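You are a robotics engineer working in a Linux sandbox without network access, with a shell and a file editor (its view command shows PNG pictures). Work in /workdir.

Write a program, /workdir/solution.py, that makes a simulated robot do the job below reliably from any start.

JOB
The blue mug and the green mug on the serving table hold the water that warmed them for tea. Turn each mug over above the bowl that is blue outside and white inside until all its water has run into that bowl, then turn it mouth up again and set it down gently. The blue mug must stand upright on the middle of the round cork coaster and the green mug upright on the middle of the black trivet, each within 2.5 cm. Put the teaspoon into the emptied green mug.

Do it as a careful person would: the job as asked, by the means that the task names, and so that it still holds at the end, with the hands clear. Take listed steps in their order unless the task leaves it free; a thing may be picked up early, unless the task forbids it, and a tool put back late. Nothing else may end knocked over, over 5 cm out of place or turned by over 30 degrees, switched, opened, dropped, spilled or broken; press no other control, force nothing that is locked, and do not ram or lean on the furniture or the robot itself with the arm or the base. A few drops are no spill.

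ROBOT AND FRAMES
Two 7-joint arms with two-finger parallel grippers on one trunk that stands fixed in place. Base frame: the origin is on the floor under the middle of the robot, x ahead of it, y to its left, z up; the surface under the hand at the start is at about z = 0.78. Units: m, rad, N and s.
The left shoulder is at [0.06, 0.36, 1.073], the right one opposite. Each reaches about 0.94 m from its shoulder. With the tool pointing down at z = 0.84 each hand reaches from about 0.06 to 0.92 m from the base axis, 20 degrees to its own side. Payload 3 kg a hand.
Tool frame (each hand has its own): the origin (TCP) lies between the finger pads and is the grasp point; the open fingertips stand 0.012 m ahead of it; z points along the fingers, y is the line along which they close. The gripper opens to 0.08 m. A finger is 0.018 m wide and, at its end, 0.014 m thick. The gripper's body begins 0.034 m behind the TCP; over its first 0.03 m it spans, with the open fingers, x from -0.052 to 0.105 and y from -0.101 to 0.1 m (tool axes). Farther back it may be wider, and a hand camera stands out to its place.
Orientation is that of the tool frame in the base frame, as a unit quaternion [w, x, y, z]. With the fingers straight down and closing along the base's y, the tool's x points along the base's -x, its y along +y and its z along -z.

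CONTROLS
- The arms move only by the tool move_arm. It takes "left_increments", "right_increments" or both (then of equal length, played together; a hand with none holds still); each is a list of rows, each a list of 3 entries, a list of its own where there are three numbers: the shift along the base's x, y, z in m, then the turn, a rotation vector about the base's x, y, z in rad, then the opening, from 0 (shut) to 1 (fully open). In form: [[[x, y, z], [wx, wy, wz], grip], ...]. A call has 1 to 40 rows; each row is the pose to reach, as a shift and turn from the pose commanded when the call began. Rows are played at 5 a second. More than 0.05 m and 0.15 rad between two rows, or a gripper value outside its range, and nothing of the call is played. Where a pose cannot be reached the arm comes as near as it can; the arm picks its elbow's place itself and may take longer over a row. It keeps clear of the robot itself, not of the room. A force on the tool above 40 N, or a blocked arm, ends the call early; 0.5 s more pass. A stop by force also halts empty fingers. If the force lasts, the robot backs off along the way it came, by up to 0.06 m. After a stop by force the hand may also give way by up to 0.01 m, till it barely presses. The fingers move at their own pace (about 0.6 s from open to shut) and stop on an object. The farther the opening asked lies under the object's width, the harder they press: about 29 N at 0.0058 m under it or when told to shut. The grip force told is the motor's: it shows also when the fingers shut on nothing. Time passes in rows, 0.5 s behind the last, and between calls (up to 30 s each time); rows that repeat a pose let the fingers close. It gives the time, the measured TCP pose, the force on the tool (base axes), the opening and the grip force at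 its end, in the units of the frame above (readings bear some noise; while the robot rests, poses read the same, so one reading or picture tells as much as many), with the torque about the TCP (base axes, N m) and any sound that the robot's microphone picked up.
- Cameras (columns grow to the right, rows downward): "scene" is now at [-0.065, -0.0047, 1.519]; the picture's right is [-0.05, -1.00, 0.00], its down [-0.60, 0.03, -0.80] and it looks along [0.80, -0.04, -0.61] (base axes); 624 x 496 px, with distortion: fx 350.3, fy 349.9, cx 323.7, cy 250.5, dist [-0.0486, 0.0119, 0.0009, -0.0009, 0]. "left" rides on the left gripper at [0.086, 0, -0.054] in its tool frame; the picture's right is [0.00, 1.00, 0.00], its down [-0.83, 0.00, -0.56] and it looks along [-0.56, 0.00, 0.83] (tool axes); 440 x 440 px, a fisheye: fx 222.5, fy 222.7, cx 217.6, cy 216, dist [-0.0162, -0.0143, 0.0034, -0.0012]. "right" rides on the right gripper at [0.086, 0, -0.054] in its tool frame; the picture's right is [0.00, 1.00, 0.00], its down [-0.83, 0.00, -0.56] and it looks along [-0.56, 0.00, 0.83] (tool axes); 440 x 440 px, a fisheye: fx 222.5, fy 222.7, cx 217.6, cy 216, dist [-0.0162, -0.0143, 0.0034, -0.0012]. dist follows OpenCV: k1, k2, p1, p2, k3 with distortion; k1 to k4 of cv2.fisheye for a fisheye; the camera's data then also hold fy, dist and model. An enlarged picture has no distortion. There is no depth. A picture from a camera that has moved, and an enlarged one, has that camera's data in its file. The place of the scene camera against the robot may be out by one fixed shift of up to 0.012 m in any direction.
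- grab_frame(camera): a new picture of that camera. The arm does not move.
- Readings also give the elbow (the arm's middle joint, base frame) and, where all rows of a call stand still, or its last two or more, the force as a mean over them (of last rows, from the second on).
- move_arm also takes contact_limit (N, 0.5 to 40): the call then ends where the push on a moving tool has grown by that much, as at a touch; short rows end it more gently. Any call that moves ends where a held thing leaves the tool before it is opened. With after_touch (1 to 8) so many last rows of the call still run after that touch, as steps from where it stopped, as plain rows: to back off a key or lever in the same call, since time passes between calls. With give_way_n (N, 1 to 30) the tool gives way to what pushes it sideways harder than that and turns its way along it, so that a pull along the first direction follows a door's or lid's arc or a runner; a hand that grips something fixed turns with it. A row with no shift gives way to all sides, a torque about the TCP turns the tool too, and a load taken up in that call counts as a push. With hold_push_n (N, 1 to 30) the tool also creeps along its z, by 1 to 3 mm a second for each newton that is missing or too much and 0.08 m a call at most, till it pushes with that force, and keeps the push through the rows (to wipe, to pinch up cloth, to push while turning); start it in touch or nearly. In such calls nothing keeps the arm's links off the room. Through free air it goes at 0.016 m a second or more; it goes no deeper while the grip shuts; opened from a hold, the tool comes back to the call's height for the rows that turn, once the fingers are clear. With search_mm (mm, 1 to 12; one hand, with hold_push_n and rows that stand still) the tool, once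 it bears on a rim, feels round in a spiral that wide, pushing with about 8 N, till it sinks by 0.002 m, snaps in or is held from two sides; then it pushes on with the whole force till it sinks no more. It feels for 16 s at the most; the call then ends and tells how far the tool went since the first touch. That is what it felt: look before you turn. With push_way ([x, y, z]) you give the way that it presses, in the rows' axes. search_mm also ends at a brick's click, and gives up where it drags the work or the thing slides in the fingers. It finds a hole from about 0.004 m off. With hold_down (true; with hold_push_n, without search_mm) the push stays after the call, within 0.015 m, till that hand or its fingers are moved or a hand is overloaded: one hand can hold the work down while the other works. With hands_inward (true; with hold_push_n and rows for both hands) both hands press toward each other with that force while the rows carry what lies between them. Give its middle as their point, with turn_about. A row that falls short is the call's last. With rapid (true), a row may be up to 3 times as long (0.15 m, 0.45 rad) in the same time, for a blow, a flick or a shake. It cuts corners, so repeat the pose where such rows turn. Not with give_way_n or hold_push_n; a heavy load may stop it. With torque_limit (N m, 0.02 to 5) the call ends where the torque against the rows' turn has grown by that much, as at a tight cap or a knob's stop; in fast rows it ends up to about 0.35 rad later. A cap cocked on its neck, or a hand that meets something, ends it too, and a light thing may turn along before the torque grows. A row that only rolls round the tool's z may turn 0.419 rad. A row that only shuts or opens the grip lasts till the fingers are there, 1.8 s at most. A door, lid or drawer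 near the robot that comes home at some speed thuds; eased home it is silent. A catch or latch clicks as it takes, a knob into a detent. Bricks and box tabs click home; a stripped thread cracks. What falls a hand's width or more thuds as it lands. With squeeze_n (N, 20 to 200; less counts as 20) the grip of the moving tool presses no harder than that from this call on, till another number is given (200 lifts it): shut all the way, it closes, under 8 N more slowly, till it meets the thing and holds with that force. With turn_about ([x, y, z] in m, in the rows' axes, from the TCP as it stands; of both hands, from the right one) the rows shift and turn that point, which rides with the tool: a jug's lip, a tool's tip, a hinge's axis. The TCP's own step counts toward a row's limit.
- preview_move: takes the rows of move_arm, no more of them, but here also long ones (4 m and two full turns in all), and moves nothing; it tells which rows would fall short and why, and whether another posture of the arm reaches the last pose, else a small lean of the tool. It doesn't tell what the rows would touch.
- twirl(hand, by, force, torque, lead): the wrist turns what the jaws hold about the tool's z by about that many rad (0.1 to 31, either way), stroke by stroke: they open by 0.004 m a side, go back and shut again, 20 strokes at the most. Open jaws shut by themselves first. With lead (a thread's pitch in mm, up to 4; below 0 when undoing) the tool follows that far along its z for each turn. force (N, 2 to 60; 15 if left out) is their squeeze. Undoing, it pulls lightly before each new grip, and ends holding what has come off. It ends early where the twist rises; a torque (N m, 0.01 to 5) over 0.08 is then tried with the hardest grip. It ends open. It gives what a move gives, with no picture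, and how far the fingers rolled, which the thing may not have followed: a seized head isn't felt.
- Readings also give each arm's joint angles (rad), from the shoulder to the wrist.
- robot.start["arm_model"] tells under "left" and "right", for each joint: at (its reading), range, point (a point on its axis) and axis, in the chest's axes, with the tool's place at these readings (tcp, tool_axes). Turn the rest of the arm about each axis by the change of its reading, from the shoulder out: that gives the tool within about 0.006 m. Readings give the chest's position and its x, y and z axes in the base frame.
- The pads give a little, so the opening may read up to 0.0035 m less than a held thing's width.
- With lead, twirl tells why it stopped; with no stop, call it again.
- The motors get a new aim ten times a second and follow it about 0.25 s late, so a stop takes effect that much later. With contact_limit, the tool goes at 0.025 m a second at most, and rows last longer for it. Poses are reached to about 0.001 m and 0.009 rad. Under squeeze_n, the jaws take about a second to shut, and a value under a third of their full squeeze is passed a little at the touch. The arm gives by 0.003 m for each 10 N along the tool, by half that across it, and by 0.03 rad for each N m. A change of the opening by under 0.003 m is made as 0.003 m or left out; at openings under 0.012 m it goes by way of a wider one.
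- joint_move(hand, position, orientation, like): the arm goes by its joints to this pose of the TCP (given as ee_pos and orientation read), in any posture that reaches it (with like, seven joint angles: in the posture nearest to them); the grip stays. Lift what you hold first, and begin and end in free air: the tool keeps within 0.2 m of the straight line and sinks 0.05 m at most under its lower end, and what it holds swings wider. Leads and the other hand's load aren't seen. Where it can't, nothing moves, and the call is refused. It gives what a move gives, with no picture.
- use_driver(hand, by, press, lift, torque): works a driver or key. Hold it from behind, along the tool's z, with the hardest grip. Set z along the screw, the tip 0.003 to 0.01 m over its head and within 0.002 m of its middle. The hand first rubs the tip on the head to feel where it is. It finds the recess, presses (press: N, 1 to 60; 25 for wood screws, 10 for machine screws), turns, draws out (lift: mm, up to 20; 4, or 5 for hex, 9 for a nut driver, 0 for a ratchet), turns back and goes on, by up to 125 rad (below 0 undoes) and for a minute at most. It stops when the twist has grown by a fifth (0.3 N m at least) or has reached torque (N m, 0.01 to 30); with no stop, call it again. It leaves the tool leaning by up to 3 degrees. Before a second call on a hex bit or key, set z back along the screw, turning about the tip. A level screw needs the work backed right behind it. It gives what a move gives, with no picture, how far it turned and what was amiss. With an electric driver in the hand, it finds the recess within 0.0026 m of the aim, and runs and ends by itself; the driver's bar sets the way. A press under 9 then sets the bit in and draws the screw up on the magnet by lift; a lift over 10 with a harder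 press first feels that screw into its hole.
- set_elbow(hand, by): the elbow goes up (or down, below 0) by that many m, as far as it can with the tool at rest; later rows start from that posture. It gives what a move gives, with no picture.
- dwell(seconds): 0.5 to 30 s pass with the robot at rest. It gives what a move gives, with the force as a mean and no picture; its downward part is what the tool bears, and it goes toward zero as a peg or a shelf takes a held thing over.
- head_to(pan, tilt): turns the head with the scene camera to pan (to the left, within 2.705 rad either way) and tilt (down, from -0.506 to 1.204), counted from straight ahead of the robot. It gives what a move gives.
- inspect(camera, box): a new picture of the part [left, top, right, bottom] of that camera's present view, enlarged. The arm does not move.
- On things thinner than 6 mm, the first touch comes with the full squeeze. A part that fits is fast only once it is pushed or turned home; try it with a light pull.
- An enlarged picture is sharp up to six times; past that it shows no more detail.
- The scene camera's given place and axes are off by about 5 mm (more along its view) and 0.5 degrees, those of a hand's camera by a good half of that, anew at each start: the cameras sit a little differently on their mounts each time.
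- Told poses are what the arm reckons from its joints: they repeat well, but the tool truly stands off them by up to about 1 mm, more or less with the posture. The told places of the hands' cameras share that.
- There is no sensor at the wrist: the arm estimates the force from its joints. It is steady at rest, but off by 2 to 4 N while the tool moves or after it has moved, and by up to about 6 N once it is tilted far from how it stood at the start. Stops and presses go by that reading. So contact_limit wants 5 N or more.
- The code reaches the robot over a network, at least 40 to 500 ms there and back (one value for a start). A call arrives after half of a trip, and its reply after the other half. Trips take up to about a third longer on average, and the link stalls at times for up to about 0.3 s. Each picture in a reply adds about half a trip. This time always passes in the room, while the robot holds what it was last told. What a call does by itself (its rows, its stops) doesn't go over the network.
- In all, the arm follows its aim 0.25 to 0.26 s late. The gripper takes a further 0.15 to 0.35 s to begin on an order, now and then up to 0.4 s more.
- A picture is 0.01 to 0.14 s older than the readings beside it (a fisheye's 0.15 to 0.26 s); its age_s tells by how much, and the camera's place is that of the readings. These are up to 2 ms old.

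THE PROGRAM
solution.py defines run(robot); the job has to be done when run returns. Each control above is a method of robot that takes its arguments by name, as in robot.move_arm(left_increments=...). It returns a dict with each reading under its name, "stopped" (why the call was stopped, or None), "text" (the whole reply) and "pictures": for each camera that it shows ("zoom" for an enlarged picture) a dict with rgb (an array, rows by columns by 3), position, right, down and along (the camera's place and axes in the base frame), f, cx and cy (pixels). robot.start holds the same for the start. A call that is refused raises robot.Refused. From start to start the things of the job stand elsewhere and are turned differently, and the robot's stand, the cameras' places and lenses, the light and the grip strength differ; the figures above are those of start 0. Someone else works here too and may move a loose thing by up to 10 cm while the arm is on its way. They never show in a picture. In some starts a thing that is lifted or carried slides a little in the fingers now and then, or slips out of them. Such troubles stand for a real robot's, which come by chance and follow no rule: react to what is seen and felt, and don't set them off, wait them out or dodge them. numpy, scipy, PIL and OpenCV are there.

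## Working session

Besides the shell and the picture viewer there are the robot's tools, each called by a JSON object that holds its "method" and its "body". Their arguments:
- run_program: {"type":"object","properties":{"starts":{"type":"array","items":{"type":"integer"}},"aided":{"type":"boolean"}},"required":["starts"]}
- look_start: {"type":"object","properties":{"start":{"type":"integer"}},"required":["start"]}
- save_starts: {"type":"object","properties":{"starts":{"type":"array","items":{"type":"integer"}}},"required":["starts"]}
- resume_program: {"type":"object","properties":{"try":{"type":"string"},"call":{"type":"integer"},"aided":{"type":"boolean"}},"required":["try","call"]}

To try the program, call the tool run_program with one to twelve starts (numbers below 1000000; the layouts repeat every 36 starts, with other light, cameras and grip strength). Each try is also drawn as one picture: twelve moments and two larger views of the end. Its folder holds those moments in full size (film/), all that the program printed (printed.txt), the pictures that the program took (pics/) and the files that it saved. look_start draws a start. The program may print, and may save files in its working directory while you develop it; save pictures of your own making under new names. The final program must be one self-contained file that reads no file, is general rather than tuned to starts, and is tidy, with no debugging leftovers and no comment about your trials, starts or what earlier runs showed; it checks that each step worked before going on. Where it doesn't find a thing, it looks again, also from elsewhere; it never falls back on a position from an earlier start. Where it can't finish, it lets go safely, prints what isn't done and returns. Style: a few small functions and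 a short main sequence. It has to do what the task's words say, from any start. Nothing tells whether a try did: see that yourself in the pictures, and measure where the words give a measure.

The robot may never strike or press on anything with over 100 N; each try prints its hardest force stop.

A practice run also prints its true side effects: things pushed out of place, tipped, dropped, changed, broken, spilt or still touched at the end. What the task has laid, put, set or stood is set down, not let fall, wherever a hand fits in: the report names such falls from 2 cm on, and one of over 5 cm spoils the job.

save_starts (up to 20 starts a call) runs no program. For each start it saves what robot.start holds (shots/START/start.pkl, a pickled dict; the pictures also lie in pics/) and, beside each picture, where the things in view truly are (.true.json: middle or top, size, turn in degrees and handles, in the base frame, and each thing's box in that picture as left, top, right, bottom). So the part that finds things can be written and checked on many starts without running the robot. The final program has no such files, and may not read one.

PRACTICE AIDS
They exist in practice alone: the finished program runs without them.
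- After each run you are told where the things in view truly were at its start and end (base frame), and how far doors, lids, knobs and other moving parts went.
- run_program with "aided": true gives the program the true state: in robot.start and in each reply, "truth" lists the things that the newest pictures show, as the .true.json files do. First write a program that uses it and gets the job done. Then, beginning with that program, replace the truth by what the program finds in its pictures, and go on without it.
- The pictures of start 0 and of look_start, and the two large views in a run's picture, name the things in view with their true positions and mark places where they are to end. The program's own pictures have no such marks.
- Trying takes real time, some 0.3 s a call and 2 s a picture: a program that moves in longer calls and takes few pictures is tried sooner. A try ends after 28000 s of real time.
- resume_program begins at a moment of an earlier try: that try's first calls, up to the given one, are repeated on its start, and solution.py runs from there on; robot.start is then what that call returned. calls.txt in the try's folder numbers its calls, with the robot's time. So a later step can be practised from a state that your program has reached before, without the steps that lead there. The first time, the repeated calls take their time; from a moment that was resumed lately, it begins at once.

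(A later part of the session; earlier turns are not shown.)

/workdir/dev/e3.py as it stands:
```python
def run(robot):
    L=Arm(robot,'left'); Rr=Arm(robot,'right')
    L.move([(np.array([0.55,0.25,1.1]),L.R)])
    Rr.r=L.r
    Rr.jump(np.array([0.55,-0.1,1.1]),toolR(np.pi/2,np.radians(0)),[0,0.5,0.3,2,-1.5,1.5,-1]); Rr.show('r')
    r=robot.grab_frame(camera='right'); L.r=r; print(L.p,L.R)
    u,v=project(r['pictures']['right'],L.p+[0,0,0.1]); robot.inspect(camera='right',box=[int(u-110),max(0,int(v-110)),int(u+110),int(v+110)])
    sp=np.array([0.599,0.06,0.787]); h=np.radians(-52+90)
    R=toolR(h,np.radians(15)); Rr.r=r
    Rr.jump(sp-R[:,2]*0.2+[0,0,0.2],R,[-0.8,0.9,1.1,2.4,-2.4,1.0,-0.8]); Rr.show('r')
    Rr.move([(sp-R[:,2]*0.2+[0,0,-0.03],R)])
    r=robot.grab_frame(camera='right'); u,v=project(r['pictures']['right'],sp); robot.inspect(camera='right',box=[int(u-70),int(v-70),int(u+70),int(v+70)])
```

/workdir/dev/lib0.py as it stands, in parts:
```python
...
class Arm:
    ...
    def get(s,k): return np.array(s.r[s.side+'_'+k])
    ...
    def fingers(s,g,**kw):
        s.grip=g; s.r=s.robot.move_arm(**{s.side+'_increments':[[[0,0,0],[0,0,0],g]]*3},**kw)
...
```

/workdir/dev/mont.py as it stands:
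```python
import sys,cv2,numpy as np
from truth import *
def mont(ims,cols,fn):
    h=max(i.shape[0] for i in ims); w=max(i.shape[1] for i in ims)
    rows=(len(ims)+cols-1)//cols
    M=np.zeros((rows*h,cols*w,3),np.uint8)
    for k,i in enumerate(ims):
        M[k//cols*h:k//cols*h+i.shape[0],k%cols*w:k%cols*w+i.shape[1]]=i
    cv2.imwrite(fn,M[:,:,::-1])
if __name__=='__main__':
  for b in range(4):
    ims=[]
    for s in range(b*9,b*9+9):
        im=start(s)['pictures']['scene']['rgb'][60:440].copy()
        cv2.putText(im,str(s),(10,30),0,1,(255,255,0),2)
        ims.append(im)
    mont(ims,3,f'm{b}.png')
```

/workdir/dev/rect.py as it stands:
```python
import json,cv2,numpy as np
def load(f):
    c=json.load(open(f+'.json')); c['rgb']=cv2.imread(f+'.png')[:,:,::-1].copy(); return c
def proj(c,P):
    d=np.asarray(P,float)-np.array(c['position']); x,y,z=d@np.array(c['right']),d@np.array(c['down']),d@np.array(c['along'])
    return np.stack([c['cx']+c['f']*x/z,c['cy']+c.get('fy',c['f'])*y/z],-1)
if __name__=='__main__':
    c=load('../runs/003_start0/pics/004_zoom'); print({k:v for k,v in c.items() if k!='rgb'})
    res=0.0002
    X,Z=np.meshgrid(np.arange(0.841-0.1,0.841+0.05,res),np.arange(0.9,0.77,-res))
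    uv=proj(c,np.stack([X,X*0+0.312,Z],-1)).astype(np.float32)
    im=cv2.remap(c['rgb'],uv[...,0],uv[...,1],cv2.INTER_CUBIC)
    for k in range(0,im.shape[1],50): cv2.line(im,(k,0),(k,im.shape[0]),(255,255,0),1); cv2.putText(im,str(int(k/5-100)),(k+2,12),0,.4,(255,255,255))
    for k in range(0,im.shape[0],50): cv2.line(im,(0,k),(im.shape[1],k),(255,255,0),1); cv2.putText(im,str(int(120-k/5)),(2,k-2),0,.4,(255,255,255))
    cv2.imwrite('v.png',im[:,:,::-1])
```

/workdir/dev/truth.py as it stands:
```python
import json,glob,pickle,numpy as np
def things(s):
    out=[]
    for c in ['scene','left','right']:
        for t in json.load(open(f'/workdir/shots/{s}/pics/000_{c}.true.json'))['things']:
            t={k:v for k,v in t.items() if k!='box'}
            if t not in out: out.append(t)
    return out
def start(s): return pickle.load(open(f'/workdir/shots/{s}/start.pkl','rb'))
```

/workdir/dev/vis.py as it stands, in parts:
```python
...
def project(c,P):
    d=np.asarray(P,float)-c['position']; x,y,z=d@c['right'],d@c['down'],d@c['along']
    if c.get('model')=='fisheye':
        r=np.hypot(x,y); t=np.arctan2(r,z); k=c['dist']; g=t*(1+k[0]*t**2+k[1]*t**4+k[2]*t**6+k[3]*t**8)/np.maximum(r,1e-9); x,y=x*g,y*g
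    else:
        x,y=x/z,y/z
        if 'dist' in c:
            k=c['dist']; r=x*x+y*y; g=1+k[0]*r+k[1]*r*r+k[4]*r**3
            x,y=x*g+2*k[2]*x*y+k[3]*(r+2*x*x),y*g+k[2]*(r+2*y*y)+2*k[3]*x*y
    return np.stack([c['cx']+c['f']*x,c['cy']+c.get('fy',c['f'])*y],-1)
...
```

{"method": "run_program", "body": {"starts": [0]}}

```text
start 0: the program crashed; ended at 6 s after 3 calls; force stops 0; side effects: none; picture: runs/006_start0/film.png
truly, at the start (base frame, m): mug middle [0.823, 0.312, 0.827], turned 180.0 degrees; slop bowl middle [0.804, -0.01, 0.814], turned 93.0 degrees; coaster top [0.62, 0.394, 0.786], turned 99.0 degrees; mug middle [0.705, -0.154, 0.827], turned 180.0 degrees; trivet top [0.641, -0.318, 0.798], turned 79.0 degrees; teaspoon middle [0.599, 0.06, 0.787], turned -52.0 degrees; trivet middle [0.641, -0.318, 0.789], turned 79.0 degrees; coaster middle [0.62, 0.394, 0.783], turned 99.0 degrees; tea bag middle [0.833, -0.172, 0.784]; tea bag middle [0.834, -0.234, 0.784]; tumbler middle [0.91, -0.205, 0.826], turned -90.0 degrees
truly, at the end (base frame, m): mug middle [0.823, 0.312, 0.827], turned 180.0 degrees; slop bowl middle [0.804, -0.01, 0.814], turned 93.0 degrees; coaster top [0.62, 0.394, 0.786], turned 99.0 degrees; mug middle [0.705, -0.154, 0.827], turned 180.0 degrees; trivet top [0.641, -0.318, 0.798], turned 79.0 degrees; teaspoon middle [0.599, 0.06, 0.787], turned -52.0 degrees; coaster middle [0.62, 0.394, 0.783], turned 99.0 degrees; trivet middle [0.641, -0.318, 0.789], turned 79.0 degrees; tea bag middle [0.833, -0.172, 0.784]
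r t 5.8 p [ 0.55  -0.1    1.101] q [-1.253  1.223  1.651  2.381  0.672  0.497  1.154] el [ 0.23  -0.614  1.187] F [ 4.2  4.2 -0.9] T [-0.38  0.19  0.31] op 0.08 0.1 
Traceback (most recent call last):
  File "solution.py", line 92, in run
    r=robot.grab_frame(camera='right'); L.r=r; print(L.p,L.R)
                                                     ^^^
  File "solution.py", line 46, in p
    def p(s): return s.get('ee_pos')
                     ~~~~~^^^^^^^^^^
  File "solution.py", line 44, in get
    def get(s,k): return np.array(s.r[s.side+'_'+k])
                                  ~~~^^^^^^^^^^^^^^
KeyError: 'left_ee_pos'
```

```bash
cd /workdir/dev; sed -i "s/ L.r=r; print(L.p,L.R)/ print(L.p,L.R)/; s/; Rr.r=r$//" e3.py; cat kin.py lib0.py e3.py > ../solution.py
```

```text
(no output)
```

{"method": "run_program", "body": {"starts": [0], "aided": true}}

```text
start 0: the program ran to its end; ended at 15 s after 8 calls; force stops 0; side effects: none; picture: runs/007_start0/film.png
truly, at the start (base frame, m): mug middle [0.823, 0.312, 0.827], turned 180.0 degrees; slop bowl middle [0.804, -0.01, 0.814], turned 93.0 degrees; coaster top [0.62, 0.394, 0.786], turned 99.0 degrees; mug middle [0.705, -0.154, 0.827], turned 180.0 degrees; trivet top [0.641, -0.318, 0.798], turned 79.0 degrees; teaspoon middle [0.599, 0.06, 0.787], turned -52.0 degrees; trivet middle [0.641, -0.318, 0.789], turned 79.0 degrees; coaster middle [0.62, 0.394, 0.783], turned 99.0 degrees; tea bag middle [0.833, -0.172, 0.784]; tea bag middle [0.834, -0.234, 0.784]; tumbler middle [0.91, -0.205, 0.826], turned -90.0 degrees
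truly, at the end (base frame, m): mug middle [0.823, 0.312, 0.827], turned 180.0 degrees; slop bowl middle [0.804, -0.01, 0.814], turned 93.0 degrees; coaster top [0.62, 0.394, 0.786], turned 99.0 degrees; mug middle [0.705, -0.154, 0.827], turned 180.0 degrees; trivet top [0.641, -0.318, 0.798], turned 79.0 degrees; teaspoon middle [0.599, 0.06, 0.787], turned -52.0 degrees; coaster middle [0.62, 0.394, 0.783], turned 99.0 degrees; trivet middle [0.641, -0.318, 0.789], turned 79.0 degrees
r t 5.8 p [ 0.55 -0.1   1.1 ] q [-1.253  1.225  1.653  2.384  0.677  0.487  1.15 ] el [ 0.23  -0.615  1.187] F [ 3.8  3.7 -1.1] T [-0.37  0.22  0.34] op 0.08 0.1 
[0.55 0.25 1.1 ] [[-1.  0.  0.]
 [ 0.  1.  0.]
 [ 0.  0. -1.]]
r t 12.2 p [ 0.447 -0.059  1.038] q [-1.271  1.114  1.721  2.731 -2.819  0.738 -1.321] el [ 0.22  -0.601  1.223] F [3.2 0.2 0.7] T [-0.18  0.3   0.08] op 0.08 0.0
```

```bash
cd /workdir/dev; cat > r2.py <<'E'
from rect import *; import glob
d=sorted(glob.glob('../runs/*_start0'))[-1]; z=sorted(glob.glob(d+'/pics/*zoom.png'))
def grid(c,O,U,V,ur,vr,res):
    A,B=np.meshgrid(np.arange(*ur,res),np.arange(vr[1],vr[0],-res)); uv=proj(c,O+A[...,None]*U+B[...,None]*V).astype(np.float32)
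    im=cv2.remap(c['rgb'],uv[...,0],uv[...,1],cv2.INTER_CUBIC); st=int(round(0.02/res))
    for k in range(0,im.shape[1],st): cv2.line(im,(k,0),(k,im.shape[0]),(255,255,0),1); cv2.putText(im,'%.0f'%((ur[0]+k*res)*1e3),(k+2,12),0,.35,(255,0,0))
    for k in range(0,im.shape[0],st): cv2.line(im,(0,k),(im.shape[1],k),(255,255,0),1); cv2.putText(im,'%.0f'%((vr[1]-k*res)*1e3),(2,k-2),0,.35,(255,0,0))
    return im
from mont import mont
a=grid(load(z[0][:-4]),np.array([.55,.25,1.1]),np.array([-1,0,0]),np.array([0,0,1]),(-.14,.14),(-.02,.28),0.0005)
h=np.radians(-52); b=grid(load(z[1][:-4]),np.array([.599,.06,.78]),np.array([np.cos(h),np.sin(h),0]),np.array([0,0,1]),(-.08,.08),(-.02,.04),0.0002)
mont([a,np.vstack([b,cv2.resize(load(z[1][:-4])['rgb'],(b.shape[1],b.shape[1]))[250:550]])],2,'v.png')
E
python3 r2.py
```

```text
(no output)
```

View /workdir/dev/v.png

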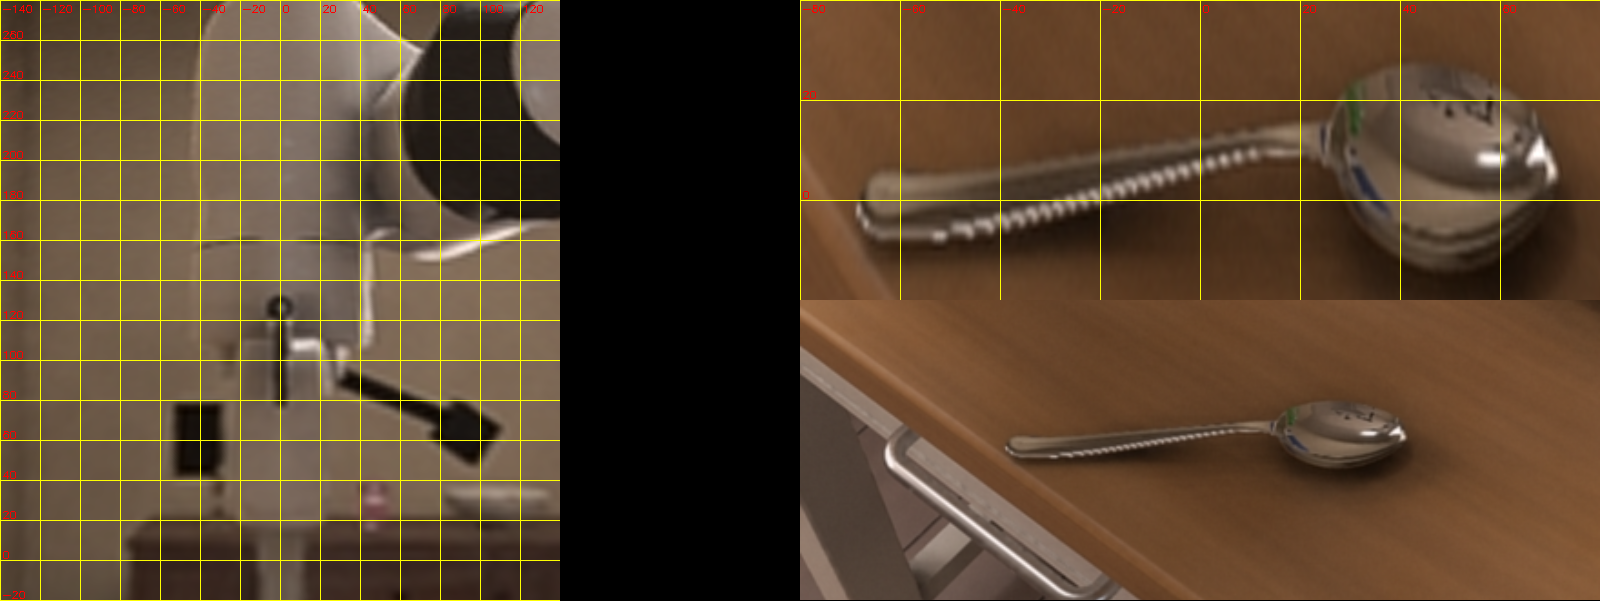

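```bash
cd /workdir/dev
cat > p1_geo.py <<'E'
"""Empty both mugs into the slop bowl, stand them on their mats, put the teaspoon into the green one.

The head camera finds the things and a hand's camera measures each again before it is touched.
Mugs are held by the handle. Every motion is first tried on a model of the arm, to keep the
joints off their limits and the hand off the crockery. Poses are 4 x 4 matrices in the base frame.
"""
from collections import namedtuple

import cv2
import numpy as np
from numpy.linalg import inv, norm
from scipy.optimize import least_squares
from scipy.spatial.transform import Rotation

TABLE = 0.78
CLEAR = TABLE + 0.105  # whatever is carried stays above this, and so above the crockery

# A round thing: its top edge, the shade inside that edge, and the colour of its outer wall.
Round = namedtuple("Round", "radius height shade wall")
ROUND = {
    "blue mug": Round(0.0378, 0.095, "white", "blue"),
    "green mug": Round(0.0378, 0.095, "white", "green"),
    "bowl": Round(0.074, 0.068, "white", "blue"),
    "coaster": Round(0.05, 0.006, "cork", None),
    "trivet": Round(0.09, 0.018, "iron", None),
}
# A mug's frame stands on the middle of its foot, with x pointing away from the handle.
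MUG_RADIUS, MUG_HEIGHT = 0.039, 0.095
HANDLE = np.array([[-0.063, 0, 0.077], [-0.070, 0, 0.068], [-0.072, 0, 0.057], [-0.069, 0, 0.043]])
# The spoon's frame lies on the table under its middle, with x pointing to its scoop.
SPOON_TIP = np.array([0.07, 0, 0.01])
# Balls (x, y, z, radius) in the tool frame that cover the gripper's body, its camera and the wrist.
CAMERA = np.array([0.086, 0, -0.054])
HAND = np.array(
    [[0, y, z, 0.028] for y in (-0.08, -0.04, 0, 0.04, 0.08) for z in (-0.056, -0.09)]
    + [[-0.04, 0, -0.058, 0.022], [0.09, 0, -0.062, 0.022], [0.055, 0, -0.08, 0.012]]
    + [[0, y, -0.125, 0.03] for y in (-0.06, 0.06)]
    + [[0, 0, z, 0.05] for z in (-0.13, -0.19, -0.25)])


class Trouble(Exception):
    """A step did not work."""


# ---------------------------------------------------------------- geometry

def vector(x, y, z):
    return np.stack(np.broadcast_arrays(x, y, z), -1).astype(float)


def frame(at=(0, 0, 0), turn=(0, 0, 0)):
    """Poses from places and rotation vectors, in any batch shape."""
    at, turn = np.broadcast_arrays(np.array(at, float), np.array(turn, float))
    poses = np.zeros(at.shape[:-1] + (4, 4))
    poses[..., :3, :3] = Rotation.from_rotvec(turn.reshape(-1, 3).copy()).as_matrix().reshape(at.shape + (3,))
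    poses[..., :3, 3], poses[..., 3, 3] = at, 1
    return poses


def upright(at, heading=0):
    return frame(at, vector(0, 0, heading))


def aim(at, heading, dip, roll=0):
    """The tool pointing along a heading, dipped below level; its camera is on top unless rolled."""
    return upright(at, heading) @ frame(turn=vector(0, np.pi / 2 + dip, 0)) @ upright((0, 0, 0), np.pi + roll)


def place(poses):
    return poses[..., :3, 3]


def heading(pose):
    return np.arctan2(pose[1, 0], pose[0, 0])


def tilt(poses):
    return np.arccos(np.clip(poses[..., 2, 2], -1, 1))


def carry(poses, points):
    """Points given in the poses' own frames, in the outer frame."""
    return np.asarray(points) @ np.swapaxes(poses[..., :3, :3], -1, -2) + poses[..., None, :3, 3]


def raised(poses, by):
    return frame(vector(0, 0, by)) @ poses


def difference(start, end):
    """The shift and the rotation vector that lead from one pose to another."""
    turn = end[..., :3, :3] @ np.swapaxes(start[..., :3, :3], -1, -2)
    return place(end) - place(start), Rotation.from_matrix(turn.reshape(-1, 3, 3)).as_rotvec().reshape(turn.shape[:-1])


def blend(start, end, part):
    shift, turn = difference(start, end)
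    poses = frame(turn=turn * part) @ start
    poses[..., :3, 3] = place(start) + shift * part
    return poses


def join(*poses):
    """Paths from their poses in turn, in any batch shape."""
    return np.stack(np.broadcast_arrays(*poses), -3)


def circle(radius, z=0, count=48):
    angle = np.linspace(0, 2 * np.pi, count, endpoint=False)
    return vector(radius * np.cos(angle), radius * np.sin(angle), z)


def apart(one, other):
    """The level distance between two poses."""
    return norm((place(one) - place(other))[..., :2], axis=-1)


def spread(count, *ranges):
    """Columns of values scattered over the given ranges."""
    return np.random.default_rng(0).uniform(*np.transpose(ranges), (count, len(ranges))).T


E
cat > p2_vision.py <<'E'
# ---------------------------------------------------------------- seeing

def ramp(values, low, high):
    return np.clip((values - low) / (high - low), 0, 1)


class View:
    """A picture, as maps of shades that are measured against the table's wood."""

    def __init__(self, picture):
        self.camera = picture
        self.eye = np.array(picture["position"])
        logs = np.log(cv2.GaussianBlur(picture["rgb"].astype(np.float32), (0, 0), 0.6) + 6)
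        colour = np.dstack([logs[..., 2] - logs[..., 0], logs[..., 1] - logs[..., 0], logs.mean(2)])
        self.maps = {"colour": colour}
        table = self.sample("colour", vector(*spread(3000, (0.58, 0.95), (-0.55, 0.4)), TABLE))
        wood = table[(table[:, 0] < -0.4) & (table[:, 1] < -0.1)]
        if len(wood) < 20:
            raise Trouble("the table is not in view")
        colour -= np.median(wood, 0)
        cold, leafy, light = np.moveaxis(colour, 2, 0)
        blue, green = ramp(cold, 0.8, 1.1), ramp(leafy - 0.45 * cold, 0.1, 0.35)
        white = ramp(cold, 0.15, 0.45) * (1 - blue) * (1 - green) * ramp(light, -0.9, -0.5)
        coloured = blue + green > 0.3
        self.maps.update(blue=blue, green=green, white=white,
                         cork=np.where(coloured | (cold > 0.3), np.nan, light / 0.3),
                         iron=np.where(coloured | (cold > 0.3) & (light > 0), np.nan, -light / 0.5))

    def pixels(self, points):
        cam = self.camera
        x, y, z = ((points - self.eye) @ np.array(cam[axis]) for axis in ("right", "down", "along"))
        k = cam.get("dist", np.zeros(5))
        if cam.get("model") == "fisheye":
            off = np.hypot(x, y) + 1e-9
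            t = np.arctan2(off, z)
            gain = np.where(t < 1.1, t * (1 + k[0] * t**2 + k[1] * t**4 + k[2] * t**6 + k[3] * t**8), 9) / off
            x, y = x * gain, y * gain
        else:
            x, y = x / np.maximum(z, 1e-3), y / np.maximum(z, 1e-3)
            r = x * x + y * y
            gain = 1 + k[0] * r + k[1] * r**2 + k[4] * r**3
            x, y = (x * gain + 2 * k[2] * x * y + k[3] * (r + 2 * x * x),
                    y * gain + 2 * k[3] * x * y + k[2] * (r + 2 * y * y))
        return np.stack([cam["cx"] + cam["f"] * x, cam["cy"] + cam.get("fy", cam["f"]) * y], -1)

    def sample(self, shade, points):
        """The shade where these points appear; NaN where they are out of sight."""
        image = self.maps[shade]
        at = self.pixels(points).astype(np.float32).reshape(-1, points.shape[-2], 2)
        values = cv2.remap(image, at, None, cv2.INTER_LINEAR, borderValue=(np.nan,) * 3)
        return values.reshape(points.shape[:-1] + image.shape[2:])

    def hide(self, points):
        """Blank the part of the picture that a body with these corners covers."""
        mask = np.zeros(self.maps["white"].shape, np.uint8)
        cv2.fillConvexPoly(mask, cv2.convexHull(self.pixels(points).astype(np.int32)), 1)
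        for image in self.maps.values():
            image[mask > 0] = np.nan


def level_grid(middle, reach, step, z):
    """A grid of points on a level, reaching that far in x and y from the middle."""
    x, y = (np.arange(-r, r, step) + m for m, r in zip(middle, np.broadcast_to(reach, 2)))
    return vector(x[:, None], y, z)


def spot_round(view, thing, middle, reach, step=0.002):
    """The score and place of the best match for a round thing's top edge within reach."""
    pad = round((thing.radius + 0.012) / step)
    grid = level_grid(middle, np.add(reach, pad * step), step, TABLE + thing.height)
    rows, columns = np.subtract(grid.shape[:2], 2 * pad)

    def around(image, radius):
        offsets = np.round(circle(radius, count=32)[:, :2] / step).astype(int) + pad
        return np.array([image[i:i + rows, j:j + columns] for i, j in offsets])

    shade = view.sample(thing.shade, grid)
    contrast = around(shade, thing.radius - 0.005) - around(shade, thing.radius + 0.005)
    score = np.nan_to_num(np.clip(contrast, -1, 1)).mean(0)
    if thing.wall:
        wall = np.nan_to_num(around(view.sample(thing.wall, grid), thing.radius + 0.005)).mean(0)
        score *= ramp(wall, 0, 0.12)
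    i, j = np.unravel_index(score.argmax(), score.shape)
    return score[i, j], grid[i + pad, j + pad]


def fit_edge(view, thing, top, freedoms=2):
    """Fit the pose of a thing's top edge: x and y, or with five freedoms also height and lean.

    Gives that pose and the share of the circle along which the edge shows.
    """
    spokes = circle(1, count=72)

    def moved(change):
        change = np.r_[change, np.zeros(6 - freedoms)]
        return top @ frame(change[:3], change[3:] * 20)

    def misses(change, rays):
        pose = moved(change)
        hits = view.eye + rays * ((place(pose) - view.eye) @ pose[:3, 2] / (rays @ pose[:3, 2]))[:, None]
        return norm(hits - place(pose), axis=1) - thing.radius

    for window in (0.01, 0.005, 0.004):
        points = carry(top, spokes[:, None] * (thing.radius + np.linspace(-window, window, 41))[:, None])
        profile = view.sample(thing.shade, points)
        drop = np.nan_to_num(profile[:, :-12] - profile[:, 12:])
        found = drop.max(1) > 0.3
        if found.sum() < 12:
            return top, 0.0
        weight = np.maximum(drop - 0.7 * drop.max(1, keepdims=True), 0)[found, :, None]
        rays = (weight * points[found, 6:-6]).sum(1) / weight.sum(1) - view.eye
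        fit = least_squares(misses, np.zeros(freedoms), args=(rays,), loss="cauchy", f_scale=0.0007, x_scale=0.001)
        top = moved(fit.x)
    return top, np.sum(np.abs(fit.fun) < 0.002) / len(spokes)


def find_round(view, thing, middle, reach):
    """The score and the pose on the table of a round thing."""
    score, at = spot_round(view, thing, middle, reach)
    top, share = fit_edge(view, thing, frame(at))
    return min(score, share), raised(top, -thing.height)


def find_handle(view, thing, mug):
    """The mug's pose with its heading, from where the handle stands out of its outline."""
    headings = np.radians(np.arange(-180, 180, 1.5))
    poses = upright(place(mug), headings)
    left, middle, right = (view.sample(thing.wall, carry(poses, HANDLE + (0, y, 0))) for y in (-0.011, 0, 0.011))
    score = np.nan_to_num(middle - np.maximum(left, right)).clip(0).mean(1)
    if score.max() < 0.15:
        raise Trouble("the mug's handle does not show")
    ways = np.exp(1j * headings)
    weight = np.maximum(score - score.max() / 2, 0) * (np.abs(ways - ways[score.argmax()]) < 0.4)
    return upright(place(mug), np.angle(weight @ ways))


def find_held_mug(view, thing, tool, held):
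    """The mug's pose in the tool frame, from its rim; it may have swung between the fingers."""
    fits = [fit_edge(view, thing, tool @ frame(turn=(0, swing, 0)) @ held @ frame((0, 0, MUG_HEIGHT)), 5)
            for swing in (0, -0.12, 0.12, -0.24, 0.24, -0.36, 0.36)]
    top, share = max(fits, key=lambda fit: round(fit[1], 1))
    if share < 0.5:
        raise Trouble("the mug does not show in the hand")
    grip = (inv(top) @ tool)[:2, 3]
    return inv(tool) @ top @ upright((0, 0, -MUG_HEIGHT), np.arctan2(-grip[1], -grip[0]))


def find_spoon(view, middle, reach, step, headings):
    """The score and pose of the best match for a spoon's outline with bare wood around it."""
    grid = level_grid(middle, np.add(reach, 0.09), step, TABLE + 0.006)
    colour = view.sample("colour", grid)
    seen = np.isfinite(colour[..., 0])
    levels = np.clip(np.nan_to_num(colour) * 80 + 128, 0, 255).astype(np.uint8)
    change = (levels.astype(np.float32) - cv2.medianBlur(levels, 2 * round(0.03 / step) + 1)) / 80
    odd = ramp(np.hypot(change[..., 0] / 0.3, change[..., 2] / 0.8), 0.25, 0.8) * seen
    foreign = np.where(seen, np.maximum(odd, ramp(np.abs(colour[..., 0]), 0.2, 0.4)), 0.5)
    window = level_grid((step / 2,) * 2, round(0.085 / step) * step + step / 2 - 1e-6, step, 0)

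    def mean_over(image, part):
        return cv2.filter2D(image.astype(np.float32), -1, (part / part.sum()).astype(np.float32))

    best = (-1, None)
    for way in headings:
        x, y, _ = np.moveaxis(carry(upright((0, 0, 0), -way), window), -1, 0)
        scoop = np.hypot((x - 0.047) / 0.023, y / 0.0145)
        stem = np.maximum(np.abs(x + 0.023) - 0.044, np.abs(y))
        body = np.minimum(mean_over(odd, 1.0 * (scoop < 1)), mean_over(odd, ramp(stem, 0.004, 0.002)))
        score = body - mean_over(foreign, 1.0 * ((scoop > 1.25) & (stem > 0.007) & ((scoop < 1.7) | (stem < 0.014))))
        i, j = np.unravel_index(score.argmax(), score.shape)
        if score[i, j] > best[0]:
            best = (score[i, j], upright((*grid[i, j, :2], TABLE), way))
    return best


E
cat > t1.py <<'E'
import time,pickle
exec(open('p1_geo.py').read()+open('p2_vision.py').read())
from truth import things,start
np.set_printoptions(precision=3,suppress=True,linewidth=200)
out={}
for s in range(36):
    v=View(start(s)['pictures']['scene']); T=things(s); t0=time.time()
    mugs=sorted([np.array(t['centre'])+[.018,0,0] for t in T if t['name']=='mug'],key=lambda c:-c[1])
    tr={'blue mug':mugs[0],'green mug':mugs[1]}
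    for t in T:
        if 'centre' in t: tr[t['name'].replace('slop ','')]=np.array(t['centre'])
    line=f'{s:2d}'; out[s]={}
    for n,th in ROUND.items():
        sc,P=find_round(v,th,(0.78,-0.04),(0.28,0.66)); e=np.linalg.norm(place(P)[:2]-tr[n][:2])*1e3 if n in tr else np.nan
        line+=f' | {n[:5]} {sc:.2f} {e:3.0f}'; out[s][n]=tr[n][:2] if n in tr else place(P)[:2]
    sc,P=find_spoon(v,(0.76,0),(0.22,0.35),0.002,np.radians(np.arange(0,360,6))); sp=[t for t in T if t['name']=='teaspoon'][0]
    out[s]['spoon']=(sp['centre'][:2],sp['yaw'])
    print(line,f"| spoon {sc:.2f} {np.linalg.norm(place(P)[:2]-sp['centre'][:2])*1e3:3.0f} {(np.degrees(heading(P))-sp['yaw']+180)%360-180:4.0f}  {time.time()-t0:.1f}s")
pickle.dump(out,open('layouts.pkl','wb'))
E
python3 t1.py
```

```text
 0 | blue  0.33  22 | green 0.29  17 | bowl 0.47  21 | coast 0.86  12 | trive 0.42   7 | spoon 0.70  14    4  1.5s
 1 | blue  0.50  15 | green 0.60   3 | bowl 0.28   7 | coast 0.82   7 | trive 0.57 nan | spoon 0.81   4    2  1.4s
 2 | blue  0.17   5 | green 0.43   8 | bowl 0.17   5 | coast 0.44   7 | trive 0.54 nan | spoon 0.75   6   10  1.4s
 3 | blue  0.18  24 | green 0.47  18 | bowl 0.18  21 | coast 0.42  18 | trive 0.49 nan | spoon 0.77  15   -6  1.4s
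 4 | blue  0.32   4 | green 0.42   6 | bowl 0.32  10 | coast 0.47 nan | trive 0.62 nan | spoon 0.92   3   -2  1.4s
 5 | blue  0.22  24 | green 0.47  16 | bowl 0.49  17 | coast 0.47 nan | trive 0.47  13 | spoon 0.78  18    0  1.4s
 6 | blue  0.00   4 | green 0.33   4 | bowl 0.28   8 | coast 0.56 nan | trive 0.60   9 | spoon 0.83   4    6  1.4s
 7 | blue  0.36   5 | green 0.25  13 | bowl 0.42  12 | coast 0.75   9 | trive 0.51  24 | spoon 0.77   9   -9  1.5s
 8 | blue  0.17  12 | green 0.31   9 | bowl 0.21   9 | coast 0.56  10 | trive 0.32  18 | spoon 0.74   8   -5  1.5s
 9 | blue  0.22  13 | green 0.33  18 | bowl 0.00 292 | coast 0.64  14 | trive 0.67 nan | spoon 0.64  20   -7  1.5s
10 | blue  0.25  17 | green 0.29  11 | bowl 0.19  14 | coast 0.35  11 | trive 0.35  11 | spoon 0.80   5   -2  1.5s
11 | blue  0.25  10 | green 0.28  13 | bowl 0.28  16 | coast 0.53 nan | trive 0.64 nan | spoon 0.71  12    2  1.5s
12 | blue  0.47  26 | green 0.58  20 | bowl 0.39  26 | coast 0.78  28 | trive 0.50 nan | spoon 0.50 475  -80  1.5s
13 | blue  0.18  15 | green 0.31  14 | bowl 0.18  20 | coast 0.21  19 | trive 0.26  22 | spoon 0.72  23  -10  1.4s
14 | blue  0.43  20 | green 0.54  12 | bowl 0.38  21 | coast 0.53  19 | trive 0.67  15 | spoon 0.70  11   -8  1.4s
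15 | blue  0.36  12 | green 0.46   6 | bowl 0.25  11 | coast 0.56 nan | trive 0.65  11 | spoon 0.82  10    5  1.4s
16 | blue  0.18  17 | green 0.46  11 | bowl 0.25  12 | coast 0.42  11 | trive 0.67 nan | spoon 0.38 104    3  1.4s
17 | blue  0.21   6 | green 0.31   2 | bowl 0.43   5 | coast 0.64   8 | trive 0.49 nan | spoon 0.71   7   -3  1.3s
18 | blue  0.28  18 | green 0.47  13 | bowl 0.26  10 | coast 0.64  11 | trive 0.61  11 | spoon 0.71  11    1  1.4s
19 | blue  0.18  15 | green 0.26  16 | bowl 0.00 191 | coast 0.18   9 | trive 0.31  15 | spoon 0.52  16    4  1.4s
20 | blue  0.17   5 | green 0.29   8 | bowl 0.18   5 | coast 0.29 nan | trive 0.19 nan | spoon 0.44   5    2  1.4s
21 | blue  0.17  20 | green 0.28  22 | bowl 0.19  34 | coast 0.44  18 | trive 0.43  27 | spoon 0.39  21   -8  1.4s
22 | blue  0.17  11 | green 0.51  10 | bowl 0.18   9 | coast 0.18 nan | trive 0.47 nan | spoon 0.34 367  168  1.4s
23 | blue  0.39   7 | green 0.36   2 | bowl 0.18   6 | coast 0.81   2 | trive 0.60   6 | spoon 0.68   6    1  1.4s
24 | blue  0.35  15 | green 0.42  15 | bowl 0.38  16 | coast 0.76 nan | trive 0.75  18 | spoon 0.67  13    4  1.4s
25 | blue  0.25  11 | green 0.29   8 | bowl 0.18   8 | coast 0.49   5 | trive 0.53 nan | spoon 0.58   9    8  1.3s
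26 | blue  0.17  23 | green 0.26  18 | bowl 0.00  22 | coast 0.19  21 | trive 0.33 nan | spoon 0.33 152   78  1.4s
27 | blue  0.33  17 | green 0.46  16 | bowl 0.17  14 | coast 0.61  12 | trive 0.56  10 | spoon 0.69  14    6  1.4s
28 | blue  0.43  23 | green 0.58  18 | bowl 0.44  26 | coast 0.56  20 | trive 0.51  29 | spoon 0.56  16  -10  1.4s
29 | blue  0.00  25 | green 0.00  10 | bowl 0.18  13 | coast 0.40 nan | trive 0.40 nan | spoon 0.33  13   -6  1.4s
30 | blue  0.40  13 | green 0.32  18 | bowl 0.29  10 | coast 0.50 nan | trive 0.65   9 | spoon 0.71  13    6  1.4s
31 | blue  0.28  46 | green 0.31  27 | bowl 0.32  24 | coast 0.56 nan | trive 0.60 nan | spoon 0.91  28   -7  1.4s
32 | blue  0.19  33 | green 0.36  20 | bowl 0.24  18 | coast 0.69  24 | trive 0.57 nan | spoon 0.59  23    1  1.4s
33 | blue  0.40  15 | green 0.38  12 | bowl 0.21   7 | coast 0.49 nan | trive 0.57   8 | spoon 0.63  13    4  1.4s
34 | blue  0.15   9 | green 0.46   9 | bowl 0.17   3 | coast 0.53 nan | trive 0.50 nan | spoon 0.33  10   -4  1.4s
35 | blue  0.18  30 | green 0.39  15 | bowl 0.17  20 | coast 0.39 nan | trive 0.33   6 | spoon 0.70  17    8  1.5s
```

```bash
cd /workdir; ls -la . dev runs; cat dev/p1_geo.py
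```

```text
.:
total 36
drwxr-xr-x  7 agent agent 4096 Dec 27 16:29 .
drwxr-xr-x 22 root  root  4096 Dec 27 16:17 ..
drwxr-xr-x  2 agent agent 4096 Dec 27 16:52 dev
drwxr-xr-x  2 agent agent 4096 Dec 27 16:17 pics
drwxr-xr-x  8 agent agent 4096 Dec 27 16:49 runs
drwxr-xr-x 38 agent agent 4096 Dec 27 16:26 shots
-rw-r--r--  1 agent agent 5490 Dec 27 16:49 solution.py
drwxr-xr-x  3 agent agent 4096 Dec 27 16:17 start0

dev:
total 11904
drwxr-xr-x 2 agent agent    4096 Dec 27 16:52 .
drwxr-xr-x 7 agent agent    4096 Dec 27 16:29 ..
-rw-r--r-- 1 agent agent    1292 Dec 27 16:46 c1.py
-rw-r--r-- 1 agent agent    2705 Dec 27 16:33 e1.py
-rw-r--r-- 1 agent agent     643 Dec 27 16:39 e2.py
-rw-r--r-- 1 agent agent     802 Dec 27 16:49 e3.py
-rw-r--r-- 1 agent agent     704 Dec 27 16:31 k1.py
-rw-r--r-- 1 agent agent     701 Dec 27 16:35 k2.py
-rw-r--r-- 1 agent agent     417 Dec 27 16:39 k3.py
-rw-r--r-- 1 agent agent    2045 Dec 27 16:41 k4.py
-rw-r--r-- 1 agent agent    1462 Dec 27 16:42 k5.py
-rw-r--r-- 1 agent agent    1854 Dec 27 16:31 kin.py
-rw-r--r-- 1 agent agent   10283 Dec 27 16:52 layouts.pkl
-rw-r--r-- 1 agent agent    2834 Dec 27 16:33 lib0.py
-rw-r--r-- 1 agent agent 2872423 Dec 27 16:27 m0.png
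-rw-r--r-- 1 agent agent 2880871 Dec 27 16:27 m1.png
-rw-r--r-- 1 agent agent 2694558 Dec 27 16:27 m2.png
-rw-r--r-- 1 agent agent 2872362 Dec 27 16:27 m3.png
-rw-r--r-- 1 agent agent     608 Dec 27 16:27 mont.py
-rw-r--r-- 1 agent agent     622 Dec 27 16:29 mp.py
-rw-r--r-- 1 agent agent    2965 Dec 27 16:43 o2
-rw-r--r-- 1 agent agent    4414 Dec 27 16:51 p1_geo.py
-rw-r--r-- 1 agent agent    8687 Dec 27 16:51 p2_vision.py
-rw-r--r-- 1 agent agent    1077 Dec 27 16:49 r2.py
-rw-r--r-- 1 agent agent    1027 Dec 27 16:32 rect.py
-rw-r--r-- 1 agent agent    1186 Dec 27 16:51 t1.py
-rw-r--r-- 1 agent agent     379 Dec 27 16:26 truth.py
-rw-r--r-- 1 agent agent  736028 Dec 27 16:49 v.png
-rw-r--r-- 1 agent agent     835 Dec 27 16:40 vis.py

runs:
total 32
drwxr-xr-x 8 agent agent 4096 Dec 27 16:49 .
drwxr-xr-x 7 agent agent 4096 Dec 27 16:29 ..
drwxr-xr-x 4 agent agent 4096 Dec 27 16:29 003_start0
drwxr-xr-x 4 agent agent 4096 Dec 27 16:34 004_start0
drwxr-xr-x 4 agent agent 4096 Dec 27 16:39 005_start0
drwxr-xr-x 4 agent agent 4096 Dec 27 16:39 005_start5
drwxr-xr-x 4 agent agent 4096 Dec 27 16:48 006_start0
drwxr-xr-x 4 agent agent 4096 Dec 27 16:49 007_start0
"""Empty both mugs into the slop bowl, stand them on their mats, put the teaspoon into the green one.

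The head camera finds the things and a hand's camera measures each again before it is touched.
Mugs are held by the handle. Every motion is first tried on a model of the arm, to keep the
joints off their limits and the hand off the crockery. Poses are 4 x 4 matrices in the base frame.
"""
from collections import namedtuple

import cv2
import numpy as np
from numpy.linalg import inv, norm
from scipy.optimize import least_squares
from scipy.spatial.transform import Rotation

TABLE = 0.78
CLEAR = TABLE + 0.105  # whatever is carried stays above this, and so above the crockery

# A round thing: its top edge, the shade inside that edge, and the colour of its outer wall.
Round = namedtuple("Round", "radius height shade wall")
ROUND = {
    "blue mug": Round(0.0378, 0.095, "white", "blue"),
    "green mug": Round(0.0378, 0.095, "white", "green"),
    "bowl": Round(0.074, 0.068, "white", "blue"),
    "coaster": Round(0.05, 0.006, "cork", None),
    "trivet": Round(0.09, 0.018, "iron", None),
}
# A mug's frame stands on the middle of its foot, with x pointing away from the handle.
MUG_RADIUS, MUG_HEIGHT = 0.039, 0.095
HANDLE = np.array([[-0.063, 0, 0.077], [-0.070, 0, 0.068], [-0.072, 0, 0.057], [-0.069, 0, 0.043]])
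# The spoon's frame lies on the table under its middle, with x pointing to its scoop.
SPOON_TIP = np.array([0.07, 0, 0.01])
# Balls (x, y, z, radius) in the tool frame that cover the gripper's body, its camera and the wrist.
CAMERA = np.array([0.086, 0, -0.054])
HAND = np.array(
    [[0, y, z, 0.028] for y in (-0.08, -0.04, 0, 0.04, 0.08) for z in (-0.056, -0.09)]
    + [[-0.04, 0, -0.058, 0.022], [0.09, 0, -0.062, 0.022], [0.055, 0, -0.08, 0.012]]
    + [[0, y, -0.125, 0.03] for y in (-0.06, 0.06)]
    + [[0, 0, z, 0.05] for z in (-0.13, -0.19, -0.25)])


class Trouble(Exception):
    """A step did not work."""


# ---------------------------------------------------------------- geometry

def vector(x, y, z):
    return np.stack(np.broadcast_arrays(x, y, z), -1).astype(float)


def frame(at=(0, 0, 0), turn=(0, 0, 0)):
    """Poses from places and rotation vectors, in any batch shape."""
    at, turn = np.broadcast_arrays(np.array(at, float), np.array(turn, float))
    poses = np.zeros(at.shape[:-1] + (4, 4))
    poses[..., :3, :3] = Rotation.from_rotvec(turn.reshape(-1, 3).copy()).as_matrix().reshape(at.shape + (3,))
    poses[..., :3, 3], poses[..., 3, 3] = at, 1
    return poses


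def upright(at, heading=0):
    return frame(at, vector(0, 0, heading))


def aim(at, heading, dip, roll=0):
    """The tool pointing along a heading, dipped below level; its camera is on top unless rolled."""
    return upright(at, heading) @ frame(turn=vector(0, np.pi / 2 + dip, 0)) @ upright((0, 0, 0), np.pi + roll)


def place(poses):
    return poses[..., :3, 3]


def heading(pose):
    return np.arctan2(pose[1, 0], pose[0, 0])


def tilt(poses):
    return np.arccos(np.clip(poses[..., 2, 2], -1, 1))


def carry(poses, points):
    """Points given in the poses' own frames, in the outer frame."""
    return np.asarray(points) @ np.swapaxes(poses[..., :3, :3], -1, -2) + poses[..., None, :3, 3]


def raised(poses, by):
    return frame(vector(0, 0, by)) @ poses


def difference(start, end):
    """The shift and the rotation vector that lead from one pose to another."""
    turn = end[..., :3, :3] @ np.swapaxes(start[..., :3, :3], -1, -2)
    return place(end) - place(start), Rotation.from_matrix(turn.reshape(-1, 3, 3)).as_rotvec().reshape(turn.shape[:-1])


def blend(start, end, part):
    shift, turn = difference(start, end)
    poses = frame(turn=turn * part) @ start
    poses[..., :3, 3] = place(start) + shift * part
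    return poses


def join(*poses):
    """Paths from their poses in turn, in any batch shape."""
    return np.stack(np.broadcast_arrays(*poses), -3)


def circle(radius, z=0, count=48):
    angle = np.linspace(0, 2 * np.pi, count, endpoint=False)
    return vector(radius * np.cos(angle), radius * np.sin(angle), z)


def apart(one, other):
    """The level distance between two poses."""
    return norm((place(one) - place(other))[..., :2], axis=-1)


def spread(count, *ranges):
    """Columns of values scattered over the given ranges."""
    return np.random.default_rng(0).uniform(*np.transpose(ranges), (count, len(ranges))).T
```

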